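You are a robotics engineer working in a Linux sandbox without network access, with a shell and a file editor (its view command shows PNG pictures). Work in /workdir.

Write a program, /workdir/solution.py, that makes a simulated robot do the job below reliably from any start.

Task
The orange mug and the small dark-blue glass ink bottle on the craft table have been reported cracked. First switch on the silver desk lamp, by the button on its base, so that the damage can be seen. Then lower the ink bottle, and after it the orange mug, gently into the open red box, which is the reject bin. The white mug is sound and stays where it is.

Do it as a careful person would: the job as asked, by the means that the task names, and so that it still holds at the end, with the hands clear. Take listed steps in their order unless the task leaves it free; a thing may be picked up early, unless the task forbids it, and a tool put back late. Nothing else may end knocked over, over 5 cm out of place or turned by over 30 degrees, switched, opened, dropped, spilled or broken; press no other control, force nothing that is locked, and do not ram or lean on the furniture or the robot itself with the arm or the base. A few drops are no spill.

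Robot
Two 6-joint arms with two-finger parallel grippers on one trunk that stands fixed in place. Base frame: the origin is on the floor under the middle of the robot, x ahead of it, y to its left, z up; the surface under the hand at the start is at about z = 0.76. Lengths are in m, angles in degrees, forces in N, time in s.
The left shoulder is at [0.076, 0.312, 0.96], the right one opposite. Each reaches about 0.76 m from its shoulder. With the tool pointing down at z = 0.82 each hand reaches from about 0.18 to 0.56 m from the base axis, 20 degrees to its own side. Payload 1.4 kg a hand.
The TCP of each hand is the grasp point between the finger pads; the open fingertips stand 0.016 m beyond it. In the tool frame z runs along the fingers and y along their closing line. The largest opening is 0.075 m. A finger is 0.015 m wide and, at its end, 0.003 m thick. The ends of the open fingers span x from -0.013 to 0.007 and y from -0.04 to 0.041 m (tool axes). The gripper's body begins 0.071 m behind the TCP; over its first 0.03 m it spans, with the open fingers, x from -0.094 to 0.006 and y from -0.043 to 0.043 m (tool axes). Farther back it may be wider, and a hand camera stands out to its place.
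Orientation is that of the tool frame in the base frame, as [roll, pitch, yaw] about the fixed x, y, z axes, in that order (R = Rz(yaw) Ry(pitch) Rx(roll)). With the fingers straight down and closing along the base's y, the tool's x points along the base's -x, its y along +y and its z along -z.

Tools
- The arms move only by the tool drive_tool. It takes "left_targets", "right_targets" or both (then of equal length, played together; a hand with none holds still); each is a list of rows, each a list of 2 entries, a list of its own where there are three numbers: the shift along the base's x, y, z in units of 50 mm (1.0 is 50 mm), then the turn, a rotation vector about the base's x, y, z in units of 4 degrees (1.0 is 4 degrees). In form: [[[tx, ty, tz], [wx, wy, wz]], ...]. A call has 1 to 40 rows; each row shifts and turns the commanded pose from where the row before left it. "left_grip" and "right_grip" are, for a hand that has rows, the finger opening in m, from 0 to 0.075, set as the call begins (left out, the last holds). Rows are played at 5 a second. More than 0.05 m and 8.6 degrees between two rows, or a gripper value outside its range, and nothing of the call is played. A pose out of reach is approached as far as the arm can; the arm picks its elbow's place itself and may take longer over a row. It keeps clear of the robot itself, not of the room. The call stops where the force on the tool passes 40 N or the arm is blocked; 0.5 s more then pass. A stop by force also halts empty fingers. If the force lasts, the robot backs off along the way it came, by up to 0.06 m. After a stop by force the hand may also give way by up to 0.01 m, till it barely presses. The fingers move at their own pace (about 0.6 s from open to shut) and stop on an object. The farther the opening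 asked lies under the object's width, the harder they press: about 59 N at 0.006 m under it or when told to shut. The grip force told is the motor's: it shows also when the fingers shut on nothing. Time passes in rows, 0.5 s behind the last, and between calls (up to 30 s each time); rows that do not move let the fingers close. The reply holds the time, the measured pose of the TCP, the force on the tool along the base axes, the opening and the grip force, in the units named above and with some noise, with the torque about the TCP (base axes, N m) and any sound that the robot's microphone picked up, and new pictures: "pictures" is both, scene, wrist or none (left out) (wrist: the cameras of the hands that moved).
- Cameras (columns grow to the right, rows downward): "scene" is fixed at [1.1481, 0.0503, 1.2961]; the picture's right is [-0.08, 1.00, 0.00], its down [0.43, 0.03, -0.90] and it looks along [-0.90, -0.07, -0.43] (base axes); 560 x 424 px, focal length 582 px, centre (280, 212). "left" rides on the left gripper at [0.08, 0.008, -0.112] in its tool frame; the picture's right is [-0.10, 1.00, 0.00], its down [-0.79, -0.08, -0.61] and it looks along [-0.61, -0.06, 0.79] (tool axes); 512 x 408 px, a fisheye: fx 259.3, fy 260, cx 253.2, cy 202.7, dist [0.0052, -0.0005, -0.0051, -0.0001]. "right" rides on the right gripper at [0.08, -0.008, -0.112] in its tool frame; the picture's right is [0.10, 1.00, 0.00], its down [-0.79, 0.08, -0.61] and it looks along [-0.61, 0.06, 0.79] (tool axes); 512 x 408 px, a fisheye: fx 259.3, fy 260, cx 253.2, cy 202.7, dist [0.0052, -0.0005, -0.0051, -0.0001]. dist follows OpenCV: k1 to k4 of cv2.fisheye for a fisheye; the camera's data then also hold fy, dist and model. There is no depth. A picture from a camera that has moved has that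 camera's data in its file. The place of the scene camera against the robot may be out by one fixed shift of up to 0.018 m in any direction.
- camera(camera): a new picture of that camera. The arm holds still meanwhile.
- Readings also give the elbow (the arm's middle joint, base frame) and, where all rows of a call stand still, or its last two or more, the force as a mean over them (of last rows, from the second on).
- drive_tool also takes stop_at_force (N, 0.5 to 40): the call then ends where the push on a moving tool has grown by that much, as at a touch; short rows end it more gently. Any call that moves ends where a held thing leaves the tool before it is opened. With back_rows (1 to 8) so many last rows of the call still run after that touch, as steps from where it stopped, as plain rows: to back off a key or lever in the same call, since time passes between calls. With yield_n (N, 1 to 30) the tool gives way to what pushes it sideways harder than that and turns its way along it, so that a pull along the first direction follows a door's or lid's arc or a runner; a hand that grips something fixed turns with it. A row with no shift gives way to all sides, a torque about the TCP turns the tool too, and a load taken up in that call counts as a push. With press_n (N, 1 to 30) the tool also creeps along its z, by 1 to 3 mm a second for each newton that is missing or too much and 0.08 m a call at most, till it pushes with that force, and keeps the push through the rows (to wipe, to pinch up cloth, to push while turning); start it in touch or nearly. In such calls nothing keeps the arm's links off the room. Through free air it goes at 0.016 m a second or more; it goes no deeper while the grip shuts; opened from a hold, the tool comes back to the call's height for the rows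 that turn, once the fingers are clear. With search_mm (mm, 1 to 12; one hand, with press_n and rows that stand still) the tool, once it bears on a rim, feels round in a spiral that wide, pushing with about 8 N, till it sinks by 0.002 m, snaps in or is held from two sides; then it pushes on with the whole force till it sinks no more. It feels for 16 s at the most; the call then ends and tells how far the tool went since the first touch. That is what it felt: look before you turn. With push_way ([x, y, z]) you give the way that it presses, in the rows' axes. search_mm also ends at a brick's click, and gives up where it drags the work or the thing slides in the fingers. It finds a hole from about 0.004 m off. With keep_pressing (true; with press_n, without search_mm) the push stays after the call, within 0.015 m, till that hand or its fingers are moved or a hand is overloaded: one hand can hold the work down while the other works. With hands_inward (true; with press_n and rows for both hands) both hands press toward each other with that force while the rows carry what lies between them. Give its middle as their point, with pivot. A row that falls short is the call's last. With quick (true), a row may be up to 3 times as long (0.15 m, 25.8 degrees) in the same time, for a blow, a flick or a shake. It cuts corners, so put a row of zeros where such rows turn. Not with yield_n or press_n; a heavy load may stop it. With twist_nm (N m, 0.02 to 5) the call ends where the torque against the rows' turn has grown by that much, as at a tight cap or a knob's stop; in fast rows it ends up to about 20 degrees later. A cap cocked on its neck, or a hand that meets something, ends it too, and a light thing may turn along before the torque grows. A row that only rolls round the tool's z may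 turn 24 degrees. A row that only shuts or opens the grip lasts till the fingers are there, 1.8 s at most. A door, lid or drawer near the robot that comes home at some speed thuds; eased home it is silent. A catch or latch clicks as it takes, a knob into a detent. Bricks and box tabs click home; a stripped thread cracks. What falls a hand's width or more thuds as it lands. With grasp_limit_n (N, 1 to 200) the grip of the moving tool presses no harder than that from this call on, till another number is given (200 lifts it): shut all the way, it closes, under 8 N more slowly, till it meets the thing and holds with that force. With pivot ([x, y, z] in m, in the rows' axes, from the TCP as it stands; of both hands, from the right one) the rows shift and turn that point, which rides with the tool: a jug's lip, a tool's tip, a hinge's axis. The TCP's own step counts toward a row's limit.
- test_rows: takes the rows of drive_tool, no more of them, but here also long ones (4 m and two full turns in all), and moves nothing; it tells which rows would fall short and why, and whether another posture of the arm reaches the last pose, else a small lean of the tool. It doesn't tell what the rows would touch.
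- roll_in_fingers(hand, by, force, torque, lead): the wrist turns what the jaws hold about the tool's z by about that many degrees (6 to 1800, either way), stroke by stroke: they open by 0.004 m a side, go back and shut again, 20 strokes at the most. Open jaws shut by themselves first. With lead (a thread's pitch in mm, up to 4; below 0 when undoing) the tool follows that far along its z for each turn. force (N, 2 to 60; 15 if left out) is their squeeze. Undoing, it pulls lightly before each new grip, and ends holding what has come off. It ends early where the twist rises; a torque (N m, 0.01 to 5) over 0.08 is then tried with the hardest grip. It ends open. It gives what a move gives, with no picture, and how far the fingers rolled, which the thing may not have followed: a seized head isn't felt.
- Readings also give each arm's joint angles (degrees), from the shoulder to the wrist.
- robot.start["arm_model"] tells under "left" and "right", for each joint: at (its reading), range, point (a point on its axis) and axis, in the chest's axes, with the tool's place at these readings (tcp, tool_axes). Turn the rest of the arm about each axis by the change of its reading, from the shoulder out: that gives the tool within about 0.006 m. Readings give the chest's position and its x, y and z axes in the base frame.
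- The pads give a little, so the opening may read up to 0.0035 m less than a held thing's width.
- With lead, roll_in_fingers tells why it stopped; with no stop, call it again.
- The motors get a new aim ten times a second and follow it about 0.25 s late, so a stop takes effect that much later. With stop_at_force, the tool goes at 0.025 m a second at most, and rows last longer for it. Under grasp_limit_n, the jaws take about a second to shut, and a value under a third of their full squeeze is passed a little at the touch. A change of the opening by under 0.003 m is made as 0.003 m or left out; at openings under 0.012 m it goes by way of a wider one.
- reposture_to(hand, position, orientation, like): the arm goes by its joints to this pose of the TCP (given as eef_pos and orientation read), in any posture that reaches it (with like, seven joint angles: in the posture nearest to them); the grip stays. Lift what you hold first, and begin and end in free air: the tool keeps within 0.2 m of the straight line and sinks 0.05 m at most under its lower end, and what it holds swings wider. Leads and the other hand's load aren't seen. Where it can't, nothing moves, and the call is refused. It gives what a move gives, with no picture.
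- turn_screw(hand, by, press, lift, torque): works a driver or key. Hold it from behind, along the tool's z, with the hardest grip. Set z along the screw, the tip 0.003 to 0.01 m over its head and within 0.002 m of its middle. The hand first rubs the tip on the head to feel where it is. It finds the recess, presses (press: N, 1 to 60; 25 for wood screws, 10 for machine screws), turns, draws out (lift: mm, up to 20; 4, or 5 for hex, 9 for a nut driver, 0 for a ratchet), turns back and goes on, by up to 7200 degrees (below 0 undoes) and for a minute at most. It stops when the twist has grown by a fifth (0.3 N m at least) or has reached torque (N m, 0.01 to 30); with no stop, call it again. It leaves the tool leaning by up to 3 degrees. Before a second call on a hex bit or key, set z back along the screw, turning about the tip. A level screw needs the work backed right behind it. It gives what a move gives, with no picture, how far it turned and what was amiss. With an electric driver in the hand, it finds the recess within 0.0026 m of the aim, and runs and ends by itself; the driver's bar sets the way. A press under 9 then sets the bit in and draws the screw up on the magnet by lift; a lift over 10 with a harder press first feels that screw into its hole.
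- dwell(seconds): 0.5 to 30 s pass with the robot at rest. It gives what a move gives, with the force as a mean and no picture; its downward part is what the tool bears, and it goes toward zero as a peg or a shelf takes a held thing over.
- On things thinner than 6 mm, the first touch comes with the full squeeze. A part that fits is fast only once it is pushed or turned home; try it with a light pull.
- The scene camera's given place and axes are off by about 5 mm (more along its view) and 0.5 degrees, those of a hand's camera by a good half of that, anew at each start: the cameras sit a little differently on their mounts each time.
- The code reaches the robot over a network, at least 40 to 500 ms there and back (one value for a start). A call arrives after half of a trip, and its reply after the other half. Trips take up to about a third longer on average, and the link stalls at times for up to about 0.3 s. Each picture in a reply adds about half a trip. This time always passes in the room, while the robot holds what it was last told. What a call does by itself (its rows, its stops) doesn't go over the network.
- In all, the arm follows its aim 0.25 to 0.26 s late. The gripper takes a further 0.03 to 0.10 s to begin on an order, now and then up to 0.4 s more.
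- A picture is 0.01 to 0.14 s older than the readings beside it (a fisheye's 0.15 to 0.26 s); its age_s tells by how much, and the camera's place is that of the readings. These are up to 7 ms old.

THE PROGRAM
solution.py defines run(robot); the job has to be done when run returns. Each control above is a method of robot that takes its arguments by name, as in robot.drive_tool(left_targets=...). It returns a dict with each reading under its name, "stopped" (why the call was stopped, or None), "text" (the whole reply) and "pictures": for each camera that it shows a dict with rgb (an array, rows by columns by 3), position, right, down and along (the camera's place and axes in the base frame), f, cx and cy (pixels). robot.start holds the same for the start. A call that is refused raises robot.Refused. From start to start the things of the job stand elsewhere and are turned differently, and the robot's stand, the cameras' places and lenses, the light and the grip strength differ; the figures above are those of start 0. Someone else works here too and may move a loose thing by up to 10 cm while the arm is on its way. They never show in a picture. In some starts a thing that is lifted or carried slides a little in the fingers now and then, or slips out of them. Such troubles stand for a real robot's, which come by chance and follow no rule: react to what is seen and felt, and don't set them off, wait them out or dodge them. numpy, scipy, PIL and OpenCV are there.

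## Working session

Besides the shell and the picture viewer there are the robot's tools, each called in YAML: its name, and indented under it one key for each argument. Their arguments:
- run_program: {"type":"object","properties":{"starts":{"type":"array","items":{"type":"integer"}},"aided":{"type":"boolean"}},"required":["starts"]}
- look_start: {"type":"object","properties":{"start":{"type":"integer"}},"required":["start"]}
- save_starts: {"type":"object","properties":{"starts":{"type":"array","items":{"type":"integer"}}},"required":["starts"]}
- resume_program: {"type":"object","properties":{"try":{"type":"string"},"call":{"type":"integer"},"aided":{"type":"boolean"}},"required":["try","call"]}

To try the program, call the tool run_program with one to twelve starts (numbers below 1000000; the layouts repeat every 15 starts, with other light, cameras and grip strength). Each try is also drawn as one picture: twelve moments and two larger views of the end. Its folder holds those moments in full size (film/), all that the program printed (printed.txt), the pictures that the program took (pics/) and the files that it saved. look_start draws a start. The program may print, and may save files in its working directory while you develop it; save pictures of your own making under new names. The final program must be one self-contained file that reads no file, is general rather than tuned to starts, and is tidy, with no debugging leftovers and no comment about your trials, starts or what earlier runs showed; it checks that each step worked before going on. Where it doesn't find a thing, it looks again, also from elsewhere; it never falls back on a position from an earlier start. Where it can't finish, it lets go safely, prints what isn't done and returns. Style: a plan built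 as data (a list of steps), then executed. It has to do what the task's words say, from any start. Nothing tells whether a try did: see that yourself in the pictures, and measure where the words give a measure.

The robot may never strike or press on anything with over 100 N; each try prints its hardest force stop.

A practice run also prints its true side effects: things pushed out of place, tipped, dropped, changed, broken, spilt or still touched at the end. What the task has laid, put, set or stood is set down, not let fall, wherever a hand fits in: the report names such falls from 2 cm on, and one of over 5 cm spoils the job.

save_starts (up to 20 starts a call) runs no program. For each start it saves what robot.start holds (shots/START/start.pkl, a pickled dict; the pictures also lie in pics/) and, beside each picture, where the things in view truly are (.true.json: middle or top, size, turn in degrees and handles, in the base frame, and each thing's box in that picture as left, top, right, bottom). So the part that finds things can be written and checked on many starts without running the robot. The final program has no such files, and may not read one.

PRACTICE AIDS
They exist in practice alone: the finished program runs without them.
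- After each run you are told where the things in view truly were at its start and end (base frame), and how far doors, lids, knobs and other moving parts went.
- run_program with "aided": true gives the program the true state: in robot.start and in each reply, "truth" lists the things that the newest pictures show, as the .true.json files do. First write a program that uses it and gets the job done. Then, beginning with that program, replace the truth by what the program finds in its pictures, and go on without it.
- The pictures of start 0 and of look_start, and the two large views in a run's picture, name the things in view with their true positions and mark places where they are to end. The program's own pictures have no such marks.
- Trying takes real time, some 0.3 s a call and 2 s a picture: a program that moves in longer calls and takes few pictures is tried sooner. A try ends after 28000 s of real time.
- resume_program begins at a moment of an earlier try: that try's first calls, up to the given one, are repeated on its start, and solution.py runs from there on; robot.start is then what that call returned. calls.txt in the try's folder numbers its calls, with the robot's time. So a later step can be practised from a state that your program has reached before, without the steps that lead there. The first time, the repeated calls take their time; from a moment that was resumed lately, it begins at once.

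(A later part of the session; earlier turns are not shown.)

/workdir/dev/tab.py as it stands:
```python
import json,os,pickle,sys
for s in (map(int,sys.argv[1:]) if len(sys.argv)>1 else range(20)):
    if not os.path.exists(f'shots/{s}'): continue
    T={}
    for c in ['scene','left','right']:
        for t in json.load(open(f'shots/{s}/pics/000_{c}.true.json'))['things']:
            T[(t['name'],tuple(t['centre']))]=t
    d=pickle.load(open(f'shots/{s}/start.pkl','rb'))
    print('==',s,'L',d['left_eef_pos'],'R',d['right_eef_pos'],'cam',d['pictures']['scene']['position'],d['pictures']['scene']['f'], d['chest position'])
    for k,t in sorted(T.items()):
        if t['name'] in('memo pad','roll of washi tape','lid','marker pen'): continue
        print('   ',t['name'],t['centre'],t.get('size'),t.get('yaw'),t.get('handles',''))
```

View /workdir/dev/m_left_0.png

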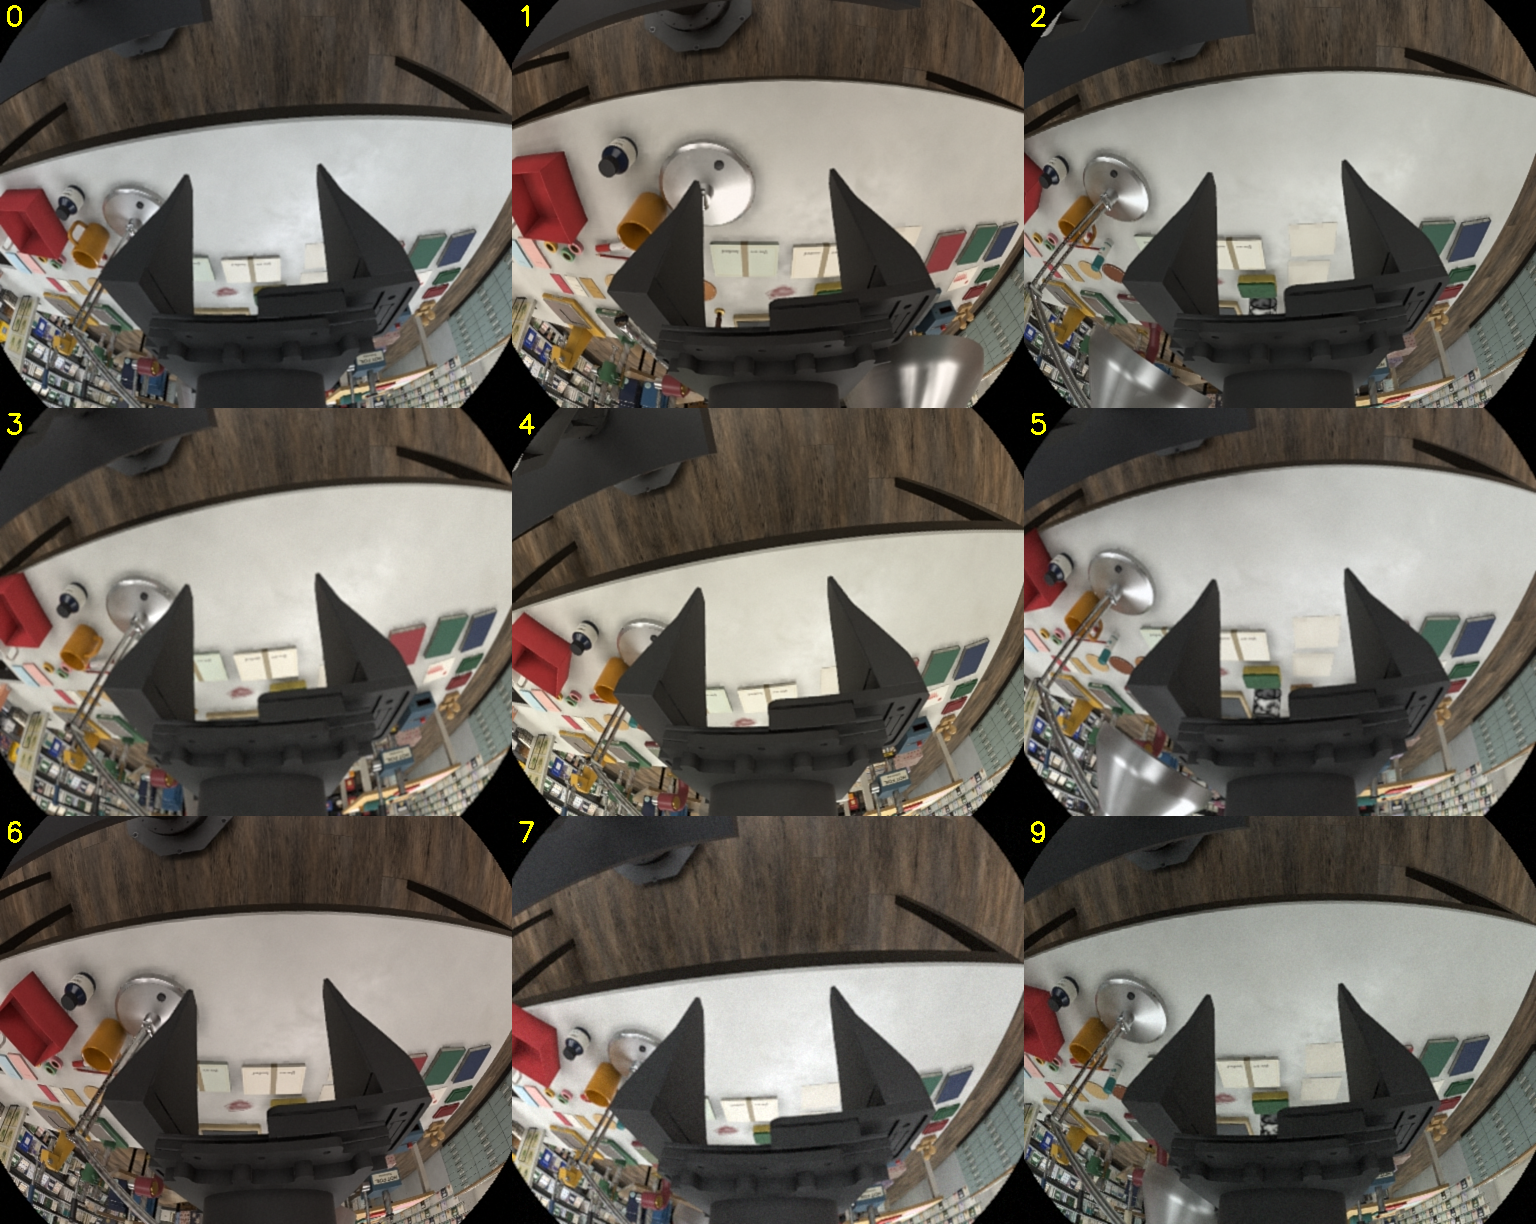

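View /workdir/dev/m_right_0.png

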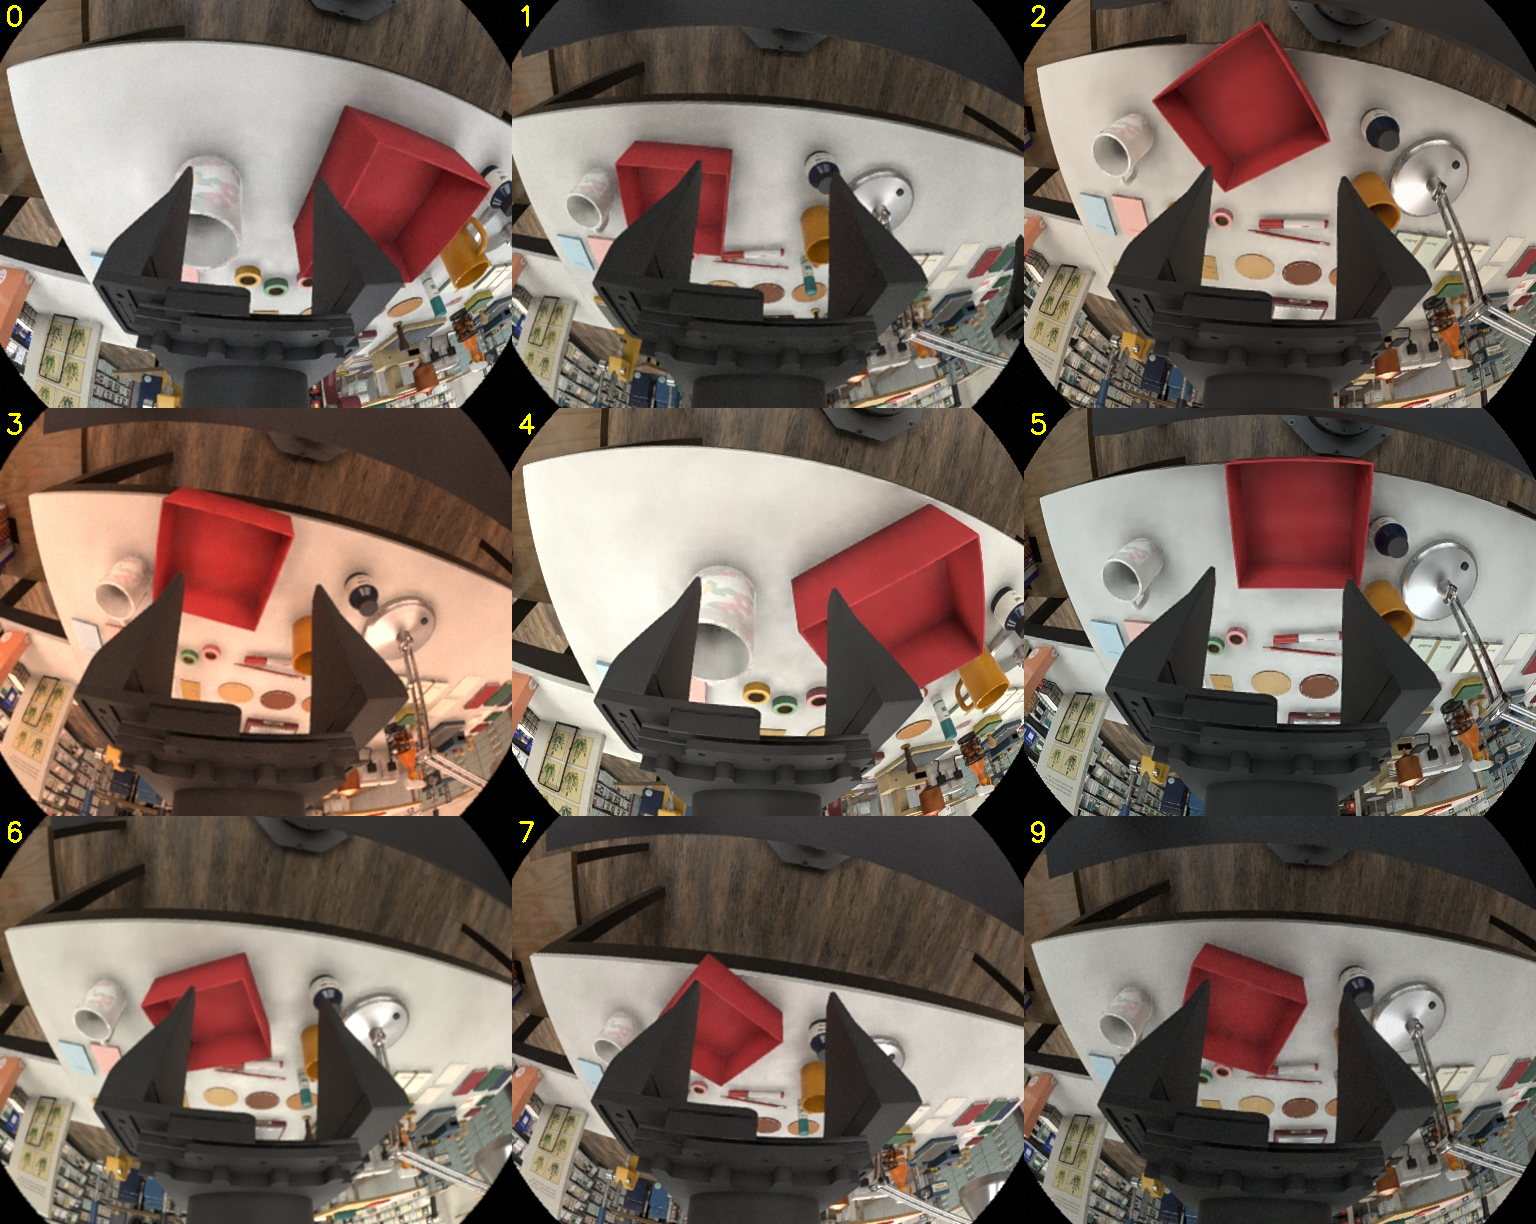

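```bash
cd /workdir; cat > dev/common.py <<'E'
import pickle,json,os,numpy as np,cv2
from scipy.spatial.transform import Rotation as Rot
def load(s): return pickle.load(open(f'/workdir/shots/{s}/start.pkl','rb'))
def truth(s):
    T={}
    for c in ['scene','left','right']:
        for t in json.load(open(f'/workdir/shots/{s}/pics/000_{c}.true.json'))['things']:
            T.setdefault(t['name'],t)
    return T
def Rof(o): return Rot.from_euler('xyz',o,degrees=True).as_matrix()
def proj(p,P):
    P=np.atleast_2d(P)-np.array(p['position'])
    x,y,z=P@np.array(p['right']),P@np.array(p['down']),P@np.array(p['along'])
    if p.get('model')=='fisheye':
        r=np.hypot(x,y); th=np.arctan2(r,z); k=p['dist']
        td=th*(1+k[0]*th**2+k[1]*th**4+k[2]*th**6+k[3]*th**8)
        return np.c_[p['cx']+p['f']*td*x/r,p['cy']+p['fy']*td*y/r]
    return np.c_[p['cx']+p['f']*x/z,p['cy']+p['f']*y/z]
E
cat > dev/grip_view.py <<'E'
import sys; sys.path.insert(0,'dev')
from common import *
outs=[]
for s,h,plane in [(12,'right','xz'),(14,'right','xz'),(15,'right','yz'),(1,'right','yz')]:
    d=load(s); p=d['pictures']['scene']; R=Rof(d[h+'_orientation']); t=np.array(d[h+'_eef_pos'])
    # orthographic rectification on a tool plane
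    n=800; g=np.linspace(-0.16,0.16,n); zz=np.linspace(-0.28,0.04,n)
    A,Z=np.meshgrid(g,zz)
    P=np.stack([A,0*A,Z],-1) if plane=='xz' else np.stack([0*A-0.045,A,Z],-1)
    uv=proj(p,P.reshape(-1,3)@R.T+t).reshape(n,n,2).astype(np.float32)
    im=cv2.remap(p['rgb'][:,:,::-1],uv[...,0],uv[...,1],cv2.INTER_CUBIC)
    im=(255*(im/255.)**0.55).astype(np.uint8)
    for v in np.arange(-0.16,0.161,0.02):
        x=int((v+0.16)/0.32*n); cv2.line(im,(x,0),(x,n),(0,255,255) if abs(v)<1e-6 else (0,120,0),1); cv2.putText(im,f'{v*100:.0f}',(x+2,n-5),0,0.4,(0,255,255))
    for v in np.arange(-0.28,0.041,0.02):
        y=int((v+0.28)/0.32*n); cv2.line(im,(0,y),(n,y),(0,255,255) if abs(v)<1e-6 else (0,120,0),1); cv2.putText(im,f'{v*100:.0f}',(2,y-2),0,0.4,(0,255,255))
    outs.append(im)
cv2.imwrite('dev/g.png',np.vstack([np.hstack(outs[:2]),np.hstack(outs[2:])]))
E
python3 dev/grip_view.py
```

```text
(no output)
```

View /workdir/dev/g.png

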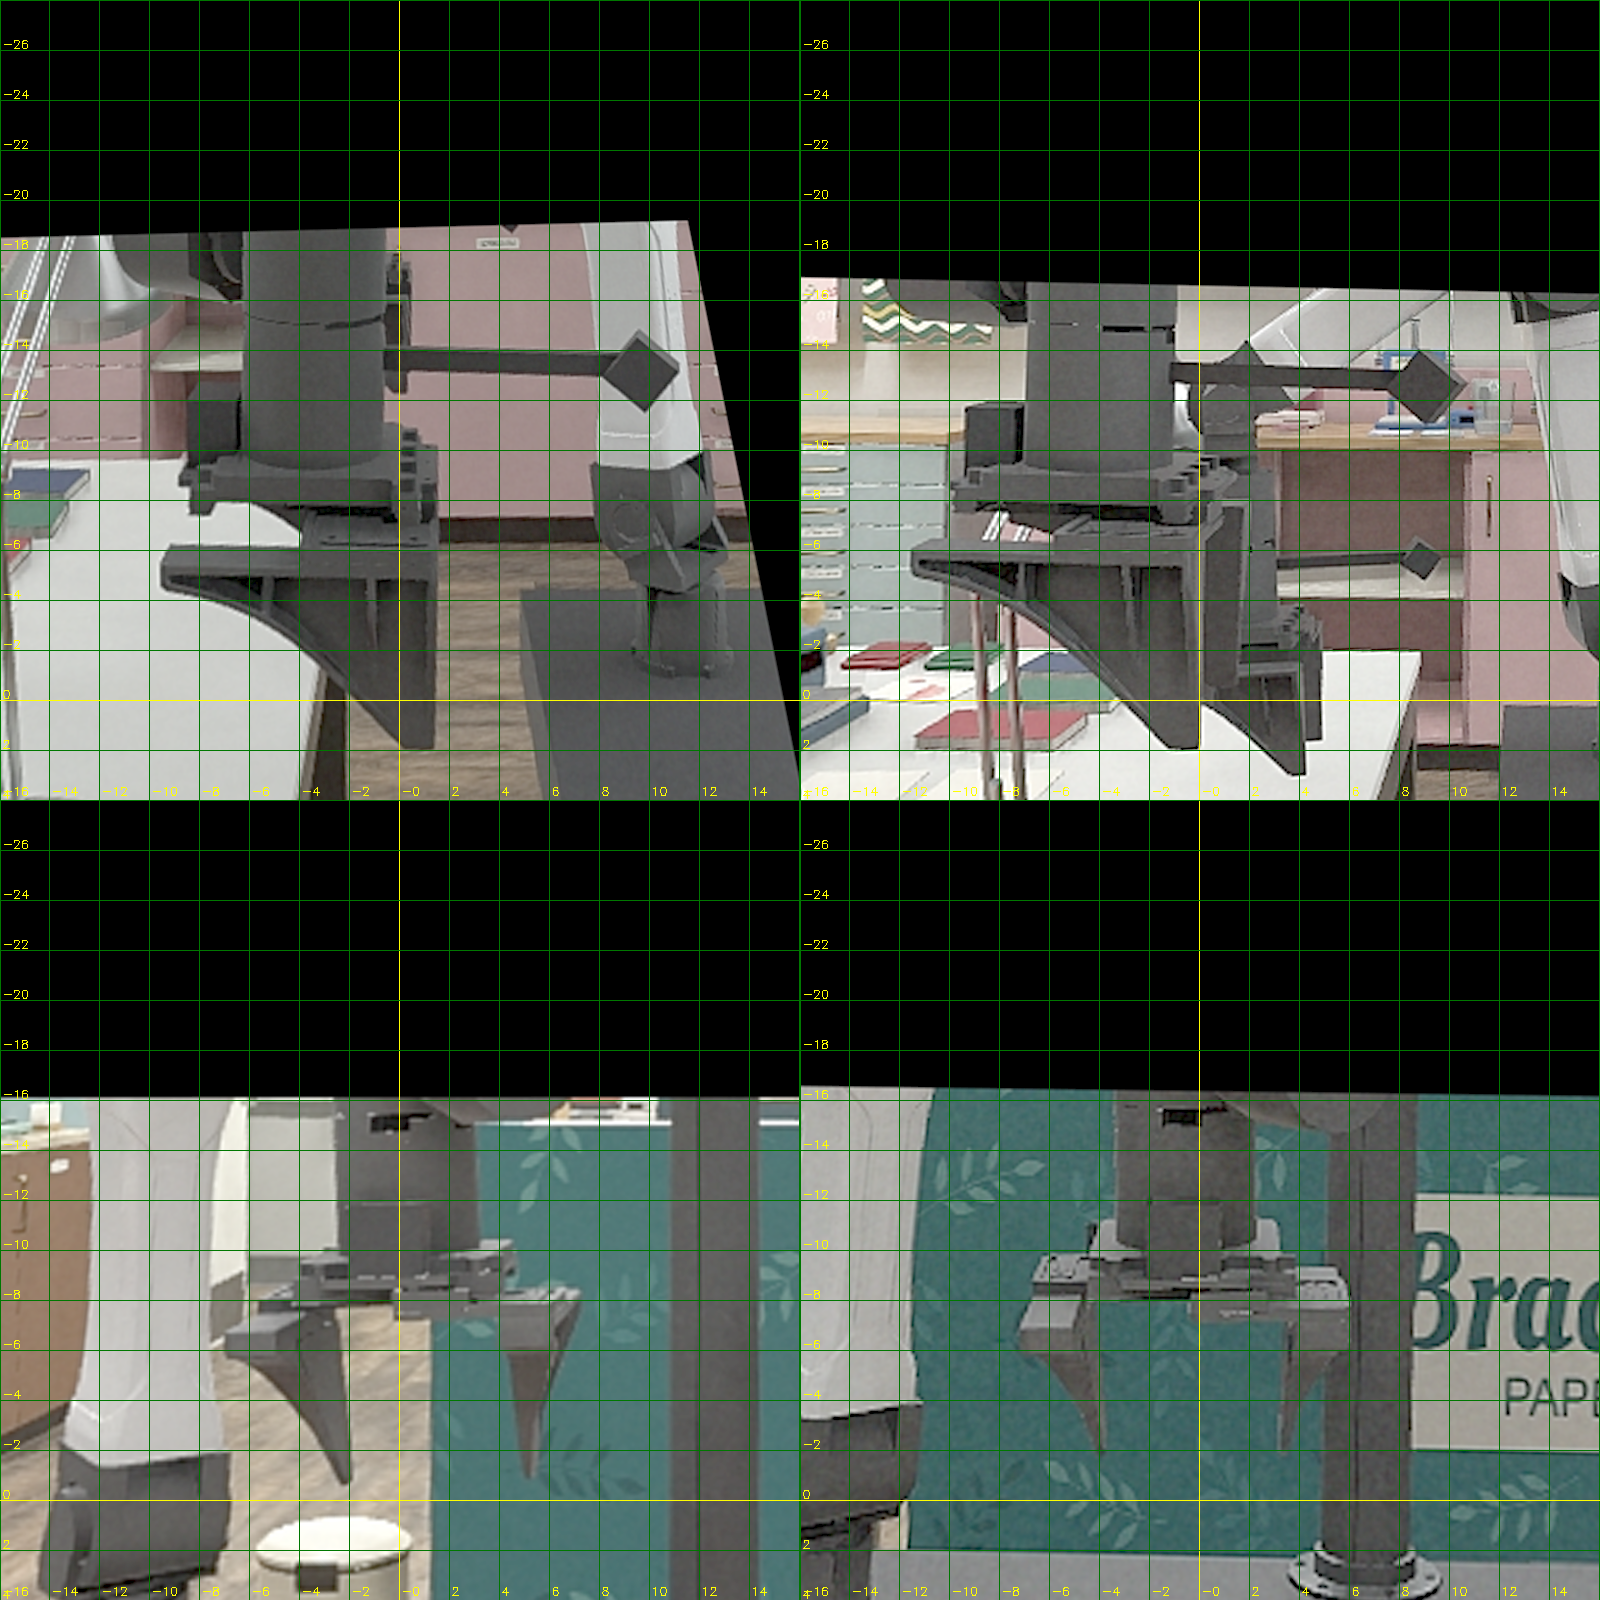

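```bash
cd /workdir; cat > dev/lamp_view.py <<'E'
import sys; sys.path.insert(0,'dev')
from common import *
outs=[]
for s,plane,half,z0,z1 in [(16,'yz',0.32,0.72,1.36),(2,'xz',0.32,0.72,1.36),(1,'yz',0.11,0.74,0.96),(13,'xz',0.11,0.74,0.96)]:
    d=load(s); p=d['pictures']['scene']; T=truth(s); c=np.array(T['desk lamp switch']['centre'])+[0.047,-0.03,0]; c[2]=0
    n=700; g=np.linspace(-half,half,n); zz=np.linspace(z1,z0,n)
    A,Z=np.meshgrid(g,zz)
    P=np.stack([A,0*A,Z],-1) if plane=='xz' else np.stack([0*A,A,Z],-1)
    uv=proj(p,P.reshape(-1,3)+c).reshape(n,n,2).astype(np.float32)
    im=cv2.remap(p['rgb'][:,:,::-1],uv[...,0],uv[...,1],cv2.INTER_CUBIC)
    st=0.04 if half>0.2 else 0.02
    for v in np.arange(-0.32,0.321,st):
        x=int((v+half)/2/half*n); cv2.line(im,(x,0),(x,n),(0,255,255) if abs(v)<1e-6 else (0,160,0),1); cv2.putText(im,f'{v*100:.0f}',(x+2,n-5),0,0.4,(0,0,255))
    for v in np.arange(0.72,1.37,st):
        y=int((z1-v)/(z1-z0)*n); cv2.line(im,(0,y),(n,y),(0,160,0),1); cv2.putText(im,f'{v*100:.0f}',(2,y-2),0,0.4,(0,255,255))
    outs.append(im)
cv2.imwrite('dev/g.png',np.vstack([np.hstack(outs[:2]),np.hstack(outs[2:])]))
E
python3 dev/lamp_view.py
cat > dev/camerr.py <<'E'
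import sys; sys.path.insert(0,'dev')
from common import *
from scipy.optimize import least_squares
def hull(t):
    c=np.array(t['centre']); 
    if 'size' not in t: return c+np.array([[.006*np.cos(a),.006*np.sin(a),z] for a in np.linspace(0,6.28,12) for z in(0,.003)])
    s=np.array(t['size'])/2; R=Rot.from_euler('z',t['yaw'],degrees=True).as_matrix()
    if t['name'] in('lid','roll of washi tape','pulp coaster'):
        return c+np.array([[s[0]*np.cos(a),s[0]*np.sin(a),z] for a in np.linspace(0,6.28,24) for z in(-s[2],s[2])])
    if t['name'] in('open gift box','memo pad','invitation box'):
        C=np.array([[x,y,z] for x in np.linspace(-1,1,7) for y in np.linspace(-1,1,7) for z in(-1,1)])*s
        return c+C@R.T
for s in range(20):
    if s==8: continue
    d=load(s)
    for cam in('left','right'):
        p=d['pictures'][cam]; th=[t for t in json.load(open(f'shots/{s}/pics/000_{cam}.true.json'))['things'] if 'box' in t and hull(t) is not None]
        tcp=np.array(d[cam+'_eef_pos'])
        def res(x):
            R=Rot.from_rotvec(x[:3]).as_matrix(); q=dict(p)
            for k in('right','down','along'): q[k]=R@p[k]
            q['position']=tcp+R@(p['position']-tcp)+x[3:]
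            r=[]
            for t in th:
                uv=proj(q,hull(t))+0.5; r+=list(np.r_[uv.min(0),uv.max(0)]-t['box'])
            return np.r_[r,x[3:]/0.01]
        x=np.zeros(6)
        for fs in(8,3,1): o=least_squares(res,x,loss='cauchy',f_scale=fs,x_scale=[1,1,1,.2,.2,.2]); x=o.x
        print(s,cam,len(th),'rot',np.degrees(x[:3]).round(1),'shift mm',(x[3:]*1000).round(0),'inl',(abs(o.fun[:-3])<1.5).sum(),'/',len(o.fun)-3)
E
python3 dev/camerr.py
```

```text
0 left 8 rot [-1.9 -2.7 -0.9] shift mm [ 5. -1. -5.] inl 29 / 32
0 right 8 rot [ 1.6 -3.2  0.3] shift mm [-3.  1.  1.] inl 20 / 32
1 left 4 rot [2.4 3.9 3.8] shift mm [1. 4. 2.] inl 11 / 16
1 right 3 rot [1.1 0.3 0.2] shift mm [ 1. -1. -0.] inl 9 / 12
2 left 7 rot [-1.9 -0.2  0.2] shift mm [ 8. -3. -2.] inl 22 / 28
2 right 5 rot [-3.7 -1.7 -0.2] shift mm [-4. -4. -5.] inl 12 / 20
3 left 4 rot [-1.8  0.7 -5. ] shift mm [ 4.  1. -1.] inl 12 / 16
3 right 4 rot [-4.7 -0.7  4.4] shift mm [10. -6. -2.] inl 15 / 16
4 left 7 rot [ 1.7  2.5 -3.7] shift mm [-2. -4.  0.] inl 20 / 28
4 right 8 rot [ 0.  -0.1  2.6] shift mm [-1. -0. -4.] inl 22 / 32
5 left 7 rot [-3.4 -5.  -0.5] shift mm [ 4. -4. -1.] inl 22 / 28
5 right 6 rot [-3.8  0.7 -5.2] shift mm [ 4.  1. -6.] inl 18 / 24
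6 left 3 rot [-0.3  2.2  0.1] shift mm [28. -1. -2.] inl 10 / 12
6 right 3 rot [ 1.3 -2.6  0.4] shift mm [-3.  2.  3.] inl 10 / 12
7 left 3 rot [-0.2  2.  -1.8] shift mm [17. -0. -3.] inl 11 / 12
7 right 2 rot [-3.2  0.2  2.5] shift mm [ 1. -0. -0.] inl 6 / 8
9 left 3 rot [-0.6 -0.3  1. ] shift mm [ 7.  2. -2.] inl 11 / 12
9 right 3 rot [-1.2  1.2 -3.4] shift mm [ 2.  1. -2.] inl 9 / 12
10 left 8 rot [-1.4 -0.9 -1.4] shift mm [ 3. -1. -7.] inl 27 / 32
10 right 8 rot [ 0.2 -0.3  2.9] shift mm [ 3. -0. -1.] inl 20 / 32
11 left 4 rot [ 2.2 -2.1  4.5] shift mm [ 3. -4. -0.] inl 9 / 16
11 right 7 rot [-1.8 -3.6 -2.2] shift mm [ 1.  1. -2.] inl 18 / 28
12 left 3 rot [-1.7 -0.9  0.7] shift mm [ 5.  1. -3.] inl 10 / 12
12 right 2 rot [ 1.8 -1.2  0.9] shift mm [-6.  5.  4.] inl 7 / 8
13 left 4 rot [-1.7  0.5 -0.7] shift mm [ 5. -0. -2.] inl 13 / 16
13 right 4 rot [-3.   1.5  0.4] shift mm [10. -2.  4.] inl 13 / 16
14 left 5 rot [ 1.1  2.5 -1.2] shift mm [ 1. -7. -2.] inl 11 / 20
14 right 7 rot [ 2.3 -1.7 -2.4] shift mm [-7.  5.  5.] inl 21 / 28
15 left 2 rot [-3.2  0.4  1.3] shift mm [-2.  1.  3.] inl 7 / 8
15 right 2 rot [ 1.5 -0.6 -0. ] shift mm [-0.  9.  2.] inl 8 / 8
16 left 5 rot [-0.7  3.8  4. ] shift mm [ 3. -6. -2.] inl 16 / 20
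16 right 4 rot [ 2.5  0.5 -0.9] shift mm [-2.  1.  2.] inl 13 / 16
17 left 7 rot [-2. -0.  0.] shift mm [ 3. -6. -5.] inl 22 / 28
17 right 6 rot [-4.3 -1.6 -0.5] shift mm [-1.  0. -8.] inl 15 / 24
18 left 5 rot [-1.   0.2 -5.6] shift mm [-2.  0. -1.] inl 15 / 20
18 right 5 rot [-4.5 -1.4  3.6] shift mm [ 9. -3. -1.] inl 14 / 20
19 left 3 rot [ 3.7 -0.7 -3. ] shift mm [ 3.  5. -1.] inl 8 / 12
19 right 2 rot [-1.4  1.   2.3] shift mm [ 1.  4. 10.] inl 8 / 8
```

View /workdir/dev/g.png

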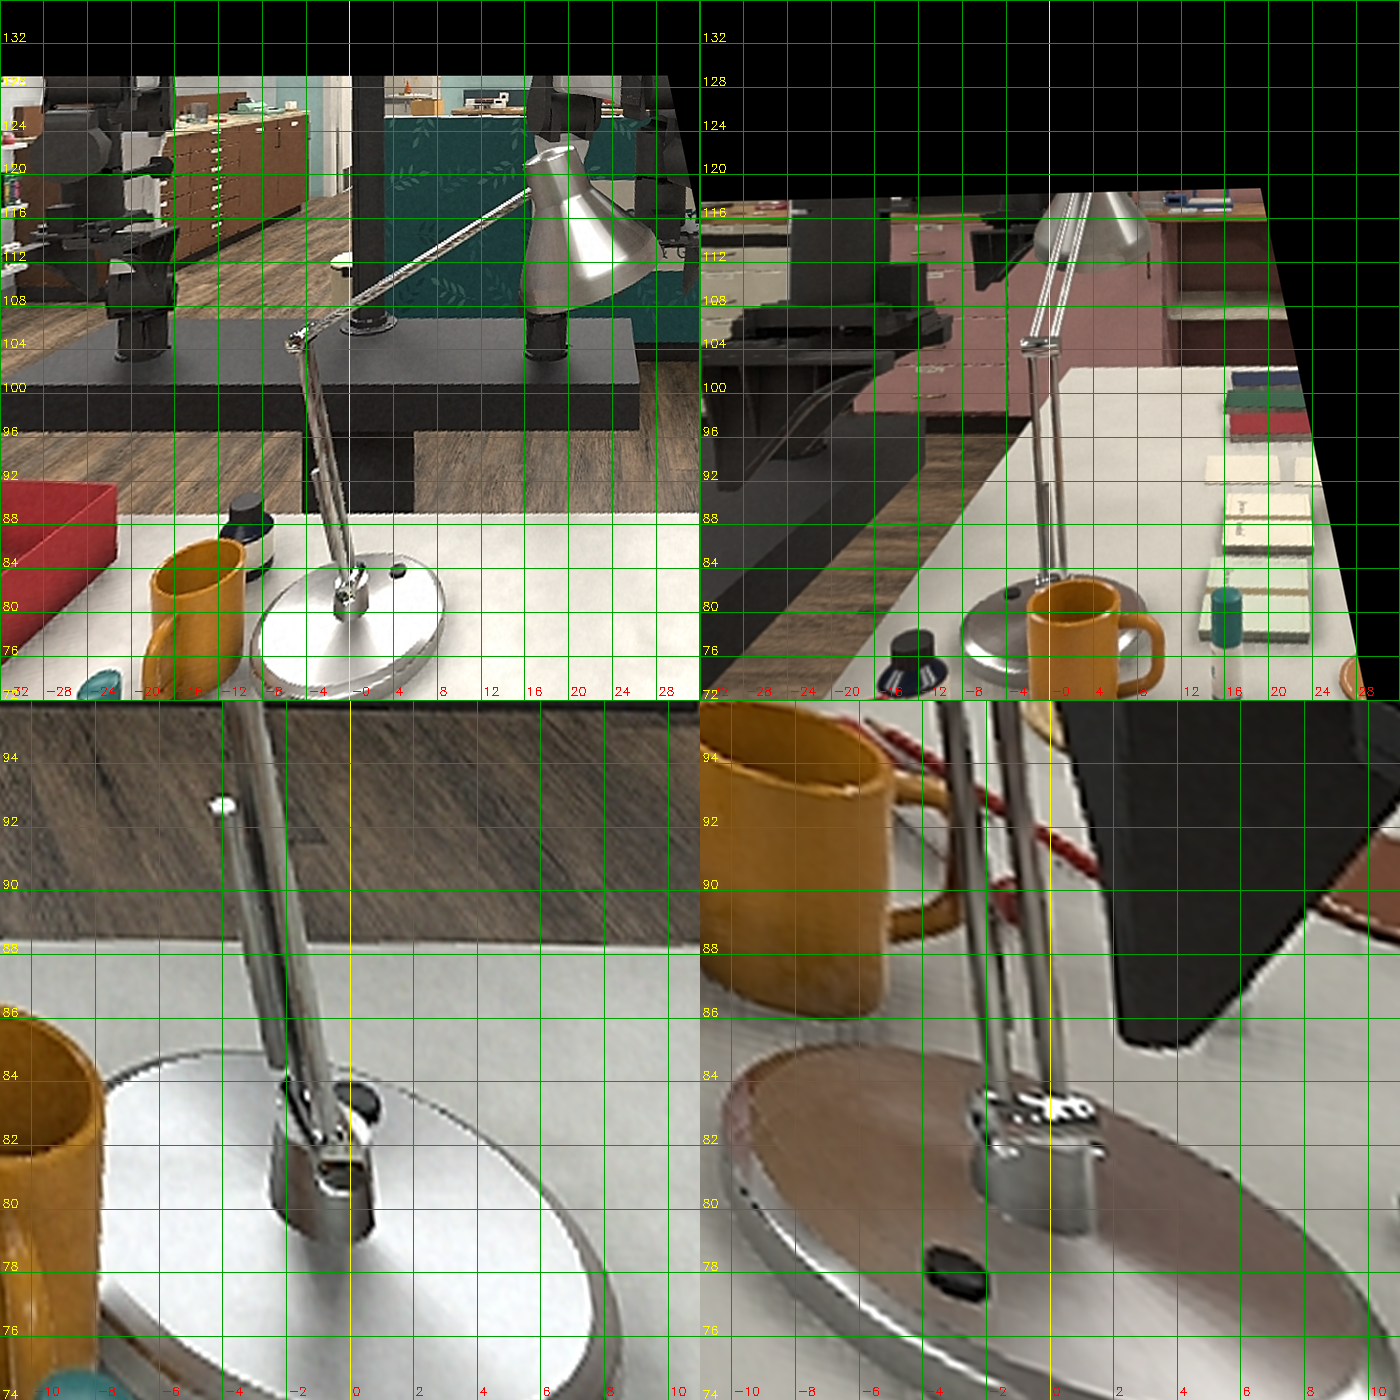

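save_starts:
  starts: [23,38,22]

```text
shots/23: start.pkl, pics/000_scene.true.json, pics/000_right.true.json, pics/000_left.true.json
shots/38: start.pkl, pics/000_scene.true.json, pics/000_right.true.json, pics/000_left.true.json
shots/22: start.pkl, pics/000_scene.true.json, pics/000_right.true.json, pics/000_left.true.json
```

```bash
cd /workdir; python3 dev/tab.py 23 38 22 | grep -v -e pencil -e coaster -e invitation
cat > dev/kin.py <<'E'
import sys; sys.path.insert(0,'dev')
from common import *
d=load(0)
for h in('left','right'):
    m=d['arm_model'][h]; P=np.array(m['point']); A=np.array(m['axis']); R=np.array(m['tool_axes']).T; tcp=np.array(m['tcp'])
    print(h,'upper',np.linalg.norm(P[3]-P[1]),'fore',np.linalg.norm(P[4]-P[3]),'sh',P[1]-P[0])
    for k in(4,5,6): print(k,'pt in tool',((P[k]-tcp)@R).round(4),'axis',(A[k]@R).round(3))
    for k in(1,3): 
        v=P[k+(2 if k==1 else 1)]-P[k]; print('link angle from vertical',np.degrees(np.arctan2(np.hypot(*v[:2]),v[2])), m['at'])
E
python3 dev/kin.py
cat > solution.py <<'E'
import numpy as np, pickle
from scipy.spatial.transform import Rotation as Rot
def tool(yaw,tilt):
    return Rot.from_euler('z',yaw,degrees=True)*Rot.from_euler('y',-tilt,degrees=True)*Rot.from_matrix(np.diag([-1.,1,-1]))
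def run(robot):
    s=robot.start; log=[]
    cmd={h:[np.array(s[h+'_eef_pos']),Rot.from_euler('xyz',s[h+'_orientation'],degrees=True)] for h in('left','right')}
    T={}
    for t in s['truth'] if isinstance(s['truth'],list) else s['truth']['things']: T[t['name']]=t
    def show(tag,h,r):
        R=Rot.from_euler('xyz',r[h+'_orientation'],degrees=True)
        print(tag,'t',r['clock'],'err mm',((np.array(r[h+'_eef_pos'])-cmd[h][0])*1000).round(1),'deg',(R*cmd[h][1].inv()).as_rotvec(degrees=True).round(1),'F',r[h+'_force'],'gap',r[h+'_finger_gap'],r[h+'_grasp_force'],'q',r[h+'_joint angles'],r['stopped'])
        log.append((tag,r)); pickle.dump(log,open('log.pkl','wb'))
    def go(tag,h,p,R,step=0.03,hold=0,**k):
        p=np.array(p,float); dp=p-cmd[h][0]; dw=(R*cmd[h][1].inv()).as_rotvec(degrees=True)
        n=max(1,int(np.ceil(max(np.linalg.norm(dp)/step,np.linalg.norm(dw)/6))))
        rows=[[list(dp/n/0.05),list(dw/n/4)]]*n+[[[0,0,0],[0,0,0]]]*hold
        r=robot.drive_tool(**{h+'_targets':rows},**k); cmd[h]=[p,R]; show(tag,h,r); return r
    r=go('r up','right',[0.33,-0.25,1.02],tool(10,10))
    r=go('r survey','right',[0.33,-0.08,1.03],tool(10,25),hold=2,pictures='both'); print(r['text']); print(r.keys())
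    for i in range(3): go('still','right',*cmd['right'])
    go('l back','left',[0.26,0.42,0.96],tool(0,15))
    b=np.array(T['desk lamp switch']['handles'][0]); R=tool(20,30); tip=R.apply([0.004,0,0.016])
    go('l survey','left',b+[-0.12,0,0.13],R,hold=2,pictures='both',left_grip=0.0)
    go('l near','left',b-tip+[-0.03,0,0.06],R,hold=2,pictures='both')
    r=go('l over','left',b-tip+[0,0,0.025],R,hold=2,pictures='both')
    r=go('l press','left',b-tip+[0,0,-0.03],R,step=0.005,stop_at_force=15,pictures='both'); print(r['text'])
    for i in range(2): r=go('still','left',*cmd['left'],hold=2)
    r=go('l up','left',cmd['left'][0]+[0,0,0.05],R,hold=2,pictures='both'); print(r['text'])
    r=go('l back','left',cmd['left'][0]+[-0.12,0.05,0.08],R,hold=2,pictures='both')
    r=robot.camera(camera='right'); show('cam','right',r)
E
```

```text
== 23 L [0.2475, 0.4796, 1.0336] R [0.398, -0.3029, 0.885] cam [ 1.0981 -0.0472  1.2811] 519.7 [0.0002, 0.0001, 0.9603]
    blue ink bottle [0.37, 0.06, 0.794] [0.052, 0.052, 0.068] -90.0 
    desk lamp [0.45, 0.3, 0.988] [0.17, 0.374, 0.456] 179.0 
    desk lamp switch [0.402, 0.228, 0.782] None None [[0.402, 0.228, 0.785]]
    gift mug [0.509, 0.08, 0.805] [0.109, 0.07, 0.09] 0.0 [[0.556, 0.08, 0.811]]
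    open gift box [0.382, -0.113, 0.8] [0.17, 0.17, 0.08] -153.0 
    transfer mug [0.449, -0.34, 0.805] [0.115, 0.076, 0.09] 0.0 [[0.499, -0.34, 0.811]]
    wooden gift tag [0.78, -0.37, 0.762] [0.052, 0.096, 0.004] -90.0 
    wooden gift tag [0.78, -0.3, 0.762] [0.052, 0.096, 0.004] -94.0 
== 38 L [0.2429, 0.4749, 1.0285] R [0.398, -0.301, 0.8848] cam [1.3452 0.6483 1.205 ] 582.5 [0.0002, 0.0, 0.96]
    blue ink bottle [0.37, 0.06, 0.794] [0.052, 0.052, 0.068] -90.0 
    desk lamp [0.451, 0.3, 0.988] [0.17, 0.374, 0.456] 177.0 
    desk lamp switch [0.4, 0.231, 0.782] None None [[0.4, 0.231, 0.785]]
    gift mug [0.509, 0.08, 0.805] [0.109, 0.07, 0.09] 0.0 [[0.556, 0.08, 0.811]]
    open gift box [0.382, -0.113, 0.8] [0.17, 0.17, 0.08] -153.0 
    transfer mug [0.449, -0.34, 0.805] [0.115, 0.076, 0.09] 0.0 [[0.499, -0.34, 0.811]]
    wooden gift tag [0.78, -0.37, 0.762] [0.052, 0.096, 0.004] -90.0 
    wooden gift tag [0.78, -0.3, 0.762] [0.052, 0.096, 0.004] -94.0 
== 22 L [0.2693, 0.4584, 1.0287] R [0.2563, -0.0955, 1.0306] cam [ 0.8282 -0.6307  1.2504] 532.9 [0.0002, 0.0, 0.96]
    blue ink bottle [0.47, 0.01, 0.794] [0.052, 0.052, 0.068] -90.0 
    desk lamp [0.55, 0.249, 0.988] [0.17, 0.374, 0.456] 180.0 
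    desk lamp switch [0.503, 0.177, 0.782] None None [[0.503, 0.177, 0.785]]
    gift mug [0.609, 0.03, 0.805] [0.109, 0.07, 0.09] 0.0 [[0.656, 0.03, 0.811]]
    open gift box [0.466, -0.188, 0.8] [0.17, 0.17, 0.08] -125.0 
left upper 0.2640420799796881 fore 0.2521902059953955 sh [0.0163 0.0116 0.0409]
4 pt in tool [-0.0434  0.0007 -0.2404] axis [0.581 0.814 0.013]
5 pt in tool [-0.0762  0.023  -0.1664] axis [-0.814  0.581 -0.   ]
6 pt in tool [-0.0439 -0.     -0.1311] axis [-0.  0. -1.]
link angle from vertical 4.84143557058714 [-35.66, 4.84, 0.0, 88.48, 86.41, 90.73, -35.49]
link angle from vertical 79.55961162679489 [-35.66, 4.84, 0.0, 88.48, 86.41, 90.73, -35.49]
right upper 0.26403933419094966 fore 0.25219028530060394 sh [2.00e-02 1.00e-04 4.09e-02]
4 pt in tool [-0.044  -0.0005 -0.2403] axis [-0.004  1.    -0.007]
5 pt in tool [-0.0835 -0.0002 -0.1663] axis [1.    0.004 0.   ]
6 pt in tool [-0.044 -0.    -0.131] axis [0. 0. 1.]
link angle from vertical 26.885428318684394 [0.19, 26.88, 0.0, 93.3, 60.36, 90.4, -0.23]
link angle from vertical 106.42279071258494 [0.19, 26.88, 0.0, 93.3, 60.36, 90.4, -0.23]
```

run_program:
  starts: [0]
  aided: true

```text
start 0: the program crashed; ended at 25 s after 15 calls; force stops 0; side effects: none; picture: runs/003_start0/film.png
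truly, at the start (base frame, m): desk lamp switch middle [0.453, 0.227, 0.782], slid to -0.0 (shut 0.0, open 0.002); blue ink bottle middle [0.42, 0.06, 0.794], turned -90.0 degrees; open gift box middle [0.466, -0.138, 0.8], turned 173.0 degrees; gift mug middle [0.523, 0.052, 0.805], turned -167.0 degrees; transfer mug middle [0.499, -0.34, 0.805], turned 0.0 degrees; roll of washi tape middle [0.65, -0.28, 0.767], turned -90.0 degrees; roll of washi tape middle [0.65, -0.18, 0.767], turned -90.0 degrees; roll of washi tape middle [0.68, -0.23, 0.767], turned -90.0 degrees; memo pad middle [0.69, -0.4, 0.764], turned -91.0 degrees; lid middle [0.42, 0.06, 0.823], turned -90.0 degrees; desk lamp middle [0.5, 0.299, 0.988], turned -180.0 degrees; marker pen middle [0.64, -0.04, 0.769], turned -82.0 degrees; memo pad middle [0.7, -0.51, 0.764], turned -94.0 degrees
truly, at the end (base frame, m): desk lamp switch middle [0.453, 0.227, 0.782], slid to -0.0 (shut 0.0, open 0.002); blue ink bottle middle [0.42, 0.06, 0.794], turned -90.0 degrees; open gift box middle [0.466, -0.138, 0.8], turned 173.0 degrees; gift mug middle [0.523, 0.052, 0.805], turned -167.0 degrees; desk lamp middle [0.5, 0.299, 0.988], turned -180.0 degrees; lid middle [0.42, 0.06, 0.823], turned -90.0 degrees; invitation box middle [0.685, 0.25, 0.766], turned -93.0 degrees; transfer mug middle [0.499, -0.34, 0.805], turned 0.0 degrees; glue stick middle [0.66, 0.08, 0.808], turned -90.0 degrees; marker pen middle [0.64, -0.04, 0.769], turned -82.0 degrees; invitation box middle [0.7, 0.42, 0.766], turned -91.0 degrees; roll of washi tape middle [0.65, -0.18, 0.767], turned -90.0 degrees
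truly, parts that move: desk lamp switch slides from 0 (shut) to 2 (open) mm: -0 at the start, -0 to 0.3 on the way, -0 at the end
e: [-0.04, -0.01, 0.01]
right_finger_gap: 0.075
right_grasp_force: 0.1
right_joint angles: [41.6, 5.3, 0.0, 87.8, 65.4, 102.5, 29.1]
right_elbow: [0.0929, -0.2712, 1.2232]
left joints allow a turn about the tool's z of: [150.0, -90.0]
chest position: [-0.0001, 0.0, 0.96]
chest axes: [[1.0, 0.0, 0.0], [0.0, 1.0, 0.0], [0.0, 0.0, 1.0]]
heard: click
stopped in row 12 (left hand): the force on the tool changed by as much as was asked; the commanded pose now lies on the row's line, as far along as the tool got
still t 19.5 err mm [ 1.7 -1.1 27.9] deg [ 0.4 -1.  -0.1] F [-0.6, 0.3, 2.8] gap 0.0 43.8 q [14.9, 26.0, 0.0, 119.3, 8.4, 107.1, 30.8] None
still t 20.8 err mm [ 1.7 -1.1 27.9] deg [ 0.4 -1.  -0.1] F [-0.1, 0.4, 2.3] gap 0.0 43.8 q [14.9, 26.0, 0.0, 119.3, 8.4, 107.1, 30.8] None
l up t 22.3 err mm [ 0.2 -0.8 19.2] deg [ 0.5 -0.4 -0.2] F [1.2, 0.7, -2.0] gap 0.0 43.3 q [14.9, 20.4, 0.0, 115.7, 18.2, 107.1, 30.7] None
clock: 22.3
left_eef_pos: [0.4489, 0.2246, 0.8401]
left_orientation: [179.6, 30.6, -160.4]
left_force: [1.2, 0.7, -2.0]
left_mean force: [0.31, 0.34, -2.13]
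left_wrist_torque: [0.01, -0.05, -0.05]
left_finger_gap: 0.0
left_grasp_force: 43.3
left_joint angles: [14.9, 20.4, 0.0, 115.7, 18.2, 107.1, 30.7]
left_elbow: [0.168, 0.271, 1.207]
right_eef_pos: [0.3273, -0.0821, 1.0313]
right_orientation: [179.8, 24.7, -169.9]
right_force: [-1.0, 0.1, -0.7]
right_mean force: [0.02, -0.23, 0.03]
right_wrist_torque: [-0.04, -0.04, -0.02]
right_finger_gap: 0.075
right_grasp_force: 0.0
right_joint angles: [41.6, 5.3, 0.0, 87.8, 65.4, 102.5, 29.1]
right_elbow: [0.0929, -0.2712, 1.2232]
left joints allow a turn about the tool's z of: [150.0, -80.0]
chest position: [-0.0001, 0.0, 0.96]
chest axes: [[1.0, 0.0, 0.0], [0.0, 1.0, 0.0], [0.0, 0.0, 1.0]]
l back t 24.8 err mm [ 4.4 -2.4 25.1] deg [ 0.4 -1.6  0.2] F [2.5, -0.8, 1.3] gap 0.0 43.8 q [10.9, -15.2, 0.0, 132.4, 35.0, 105.5, 27.2] None
Traceback (most recent call last):
  File "solution.py", line 31, in run
    r=robot.camera(camera='right'); show('cam','right',r)
                                    ~~~~^^^^^^^^^^^^^^^^^
  File "solution.py", line 11, in show
    R=Rot.from_euler('xyz',r[h+'_orientation'],degrees=True)
                           ~^^^^^^^^^^^^^^^^^^
KeyError: 'right_orientation'
```

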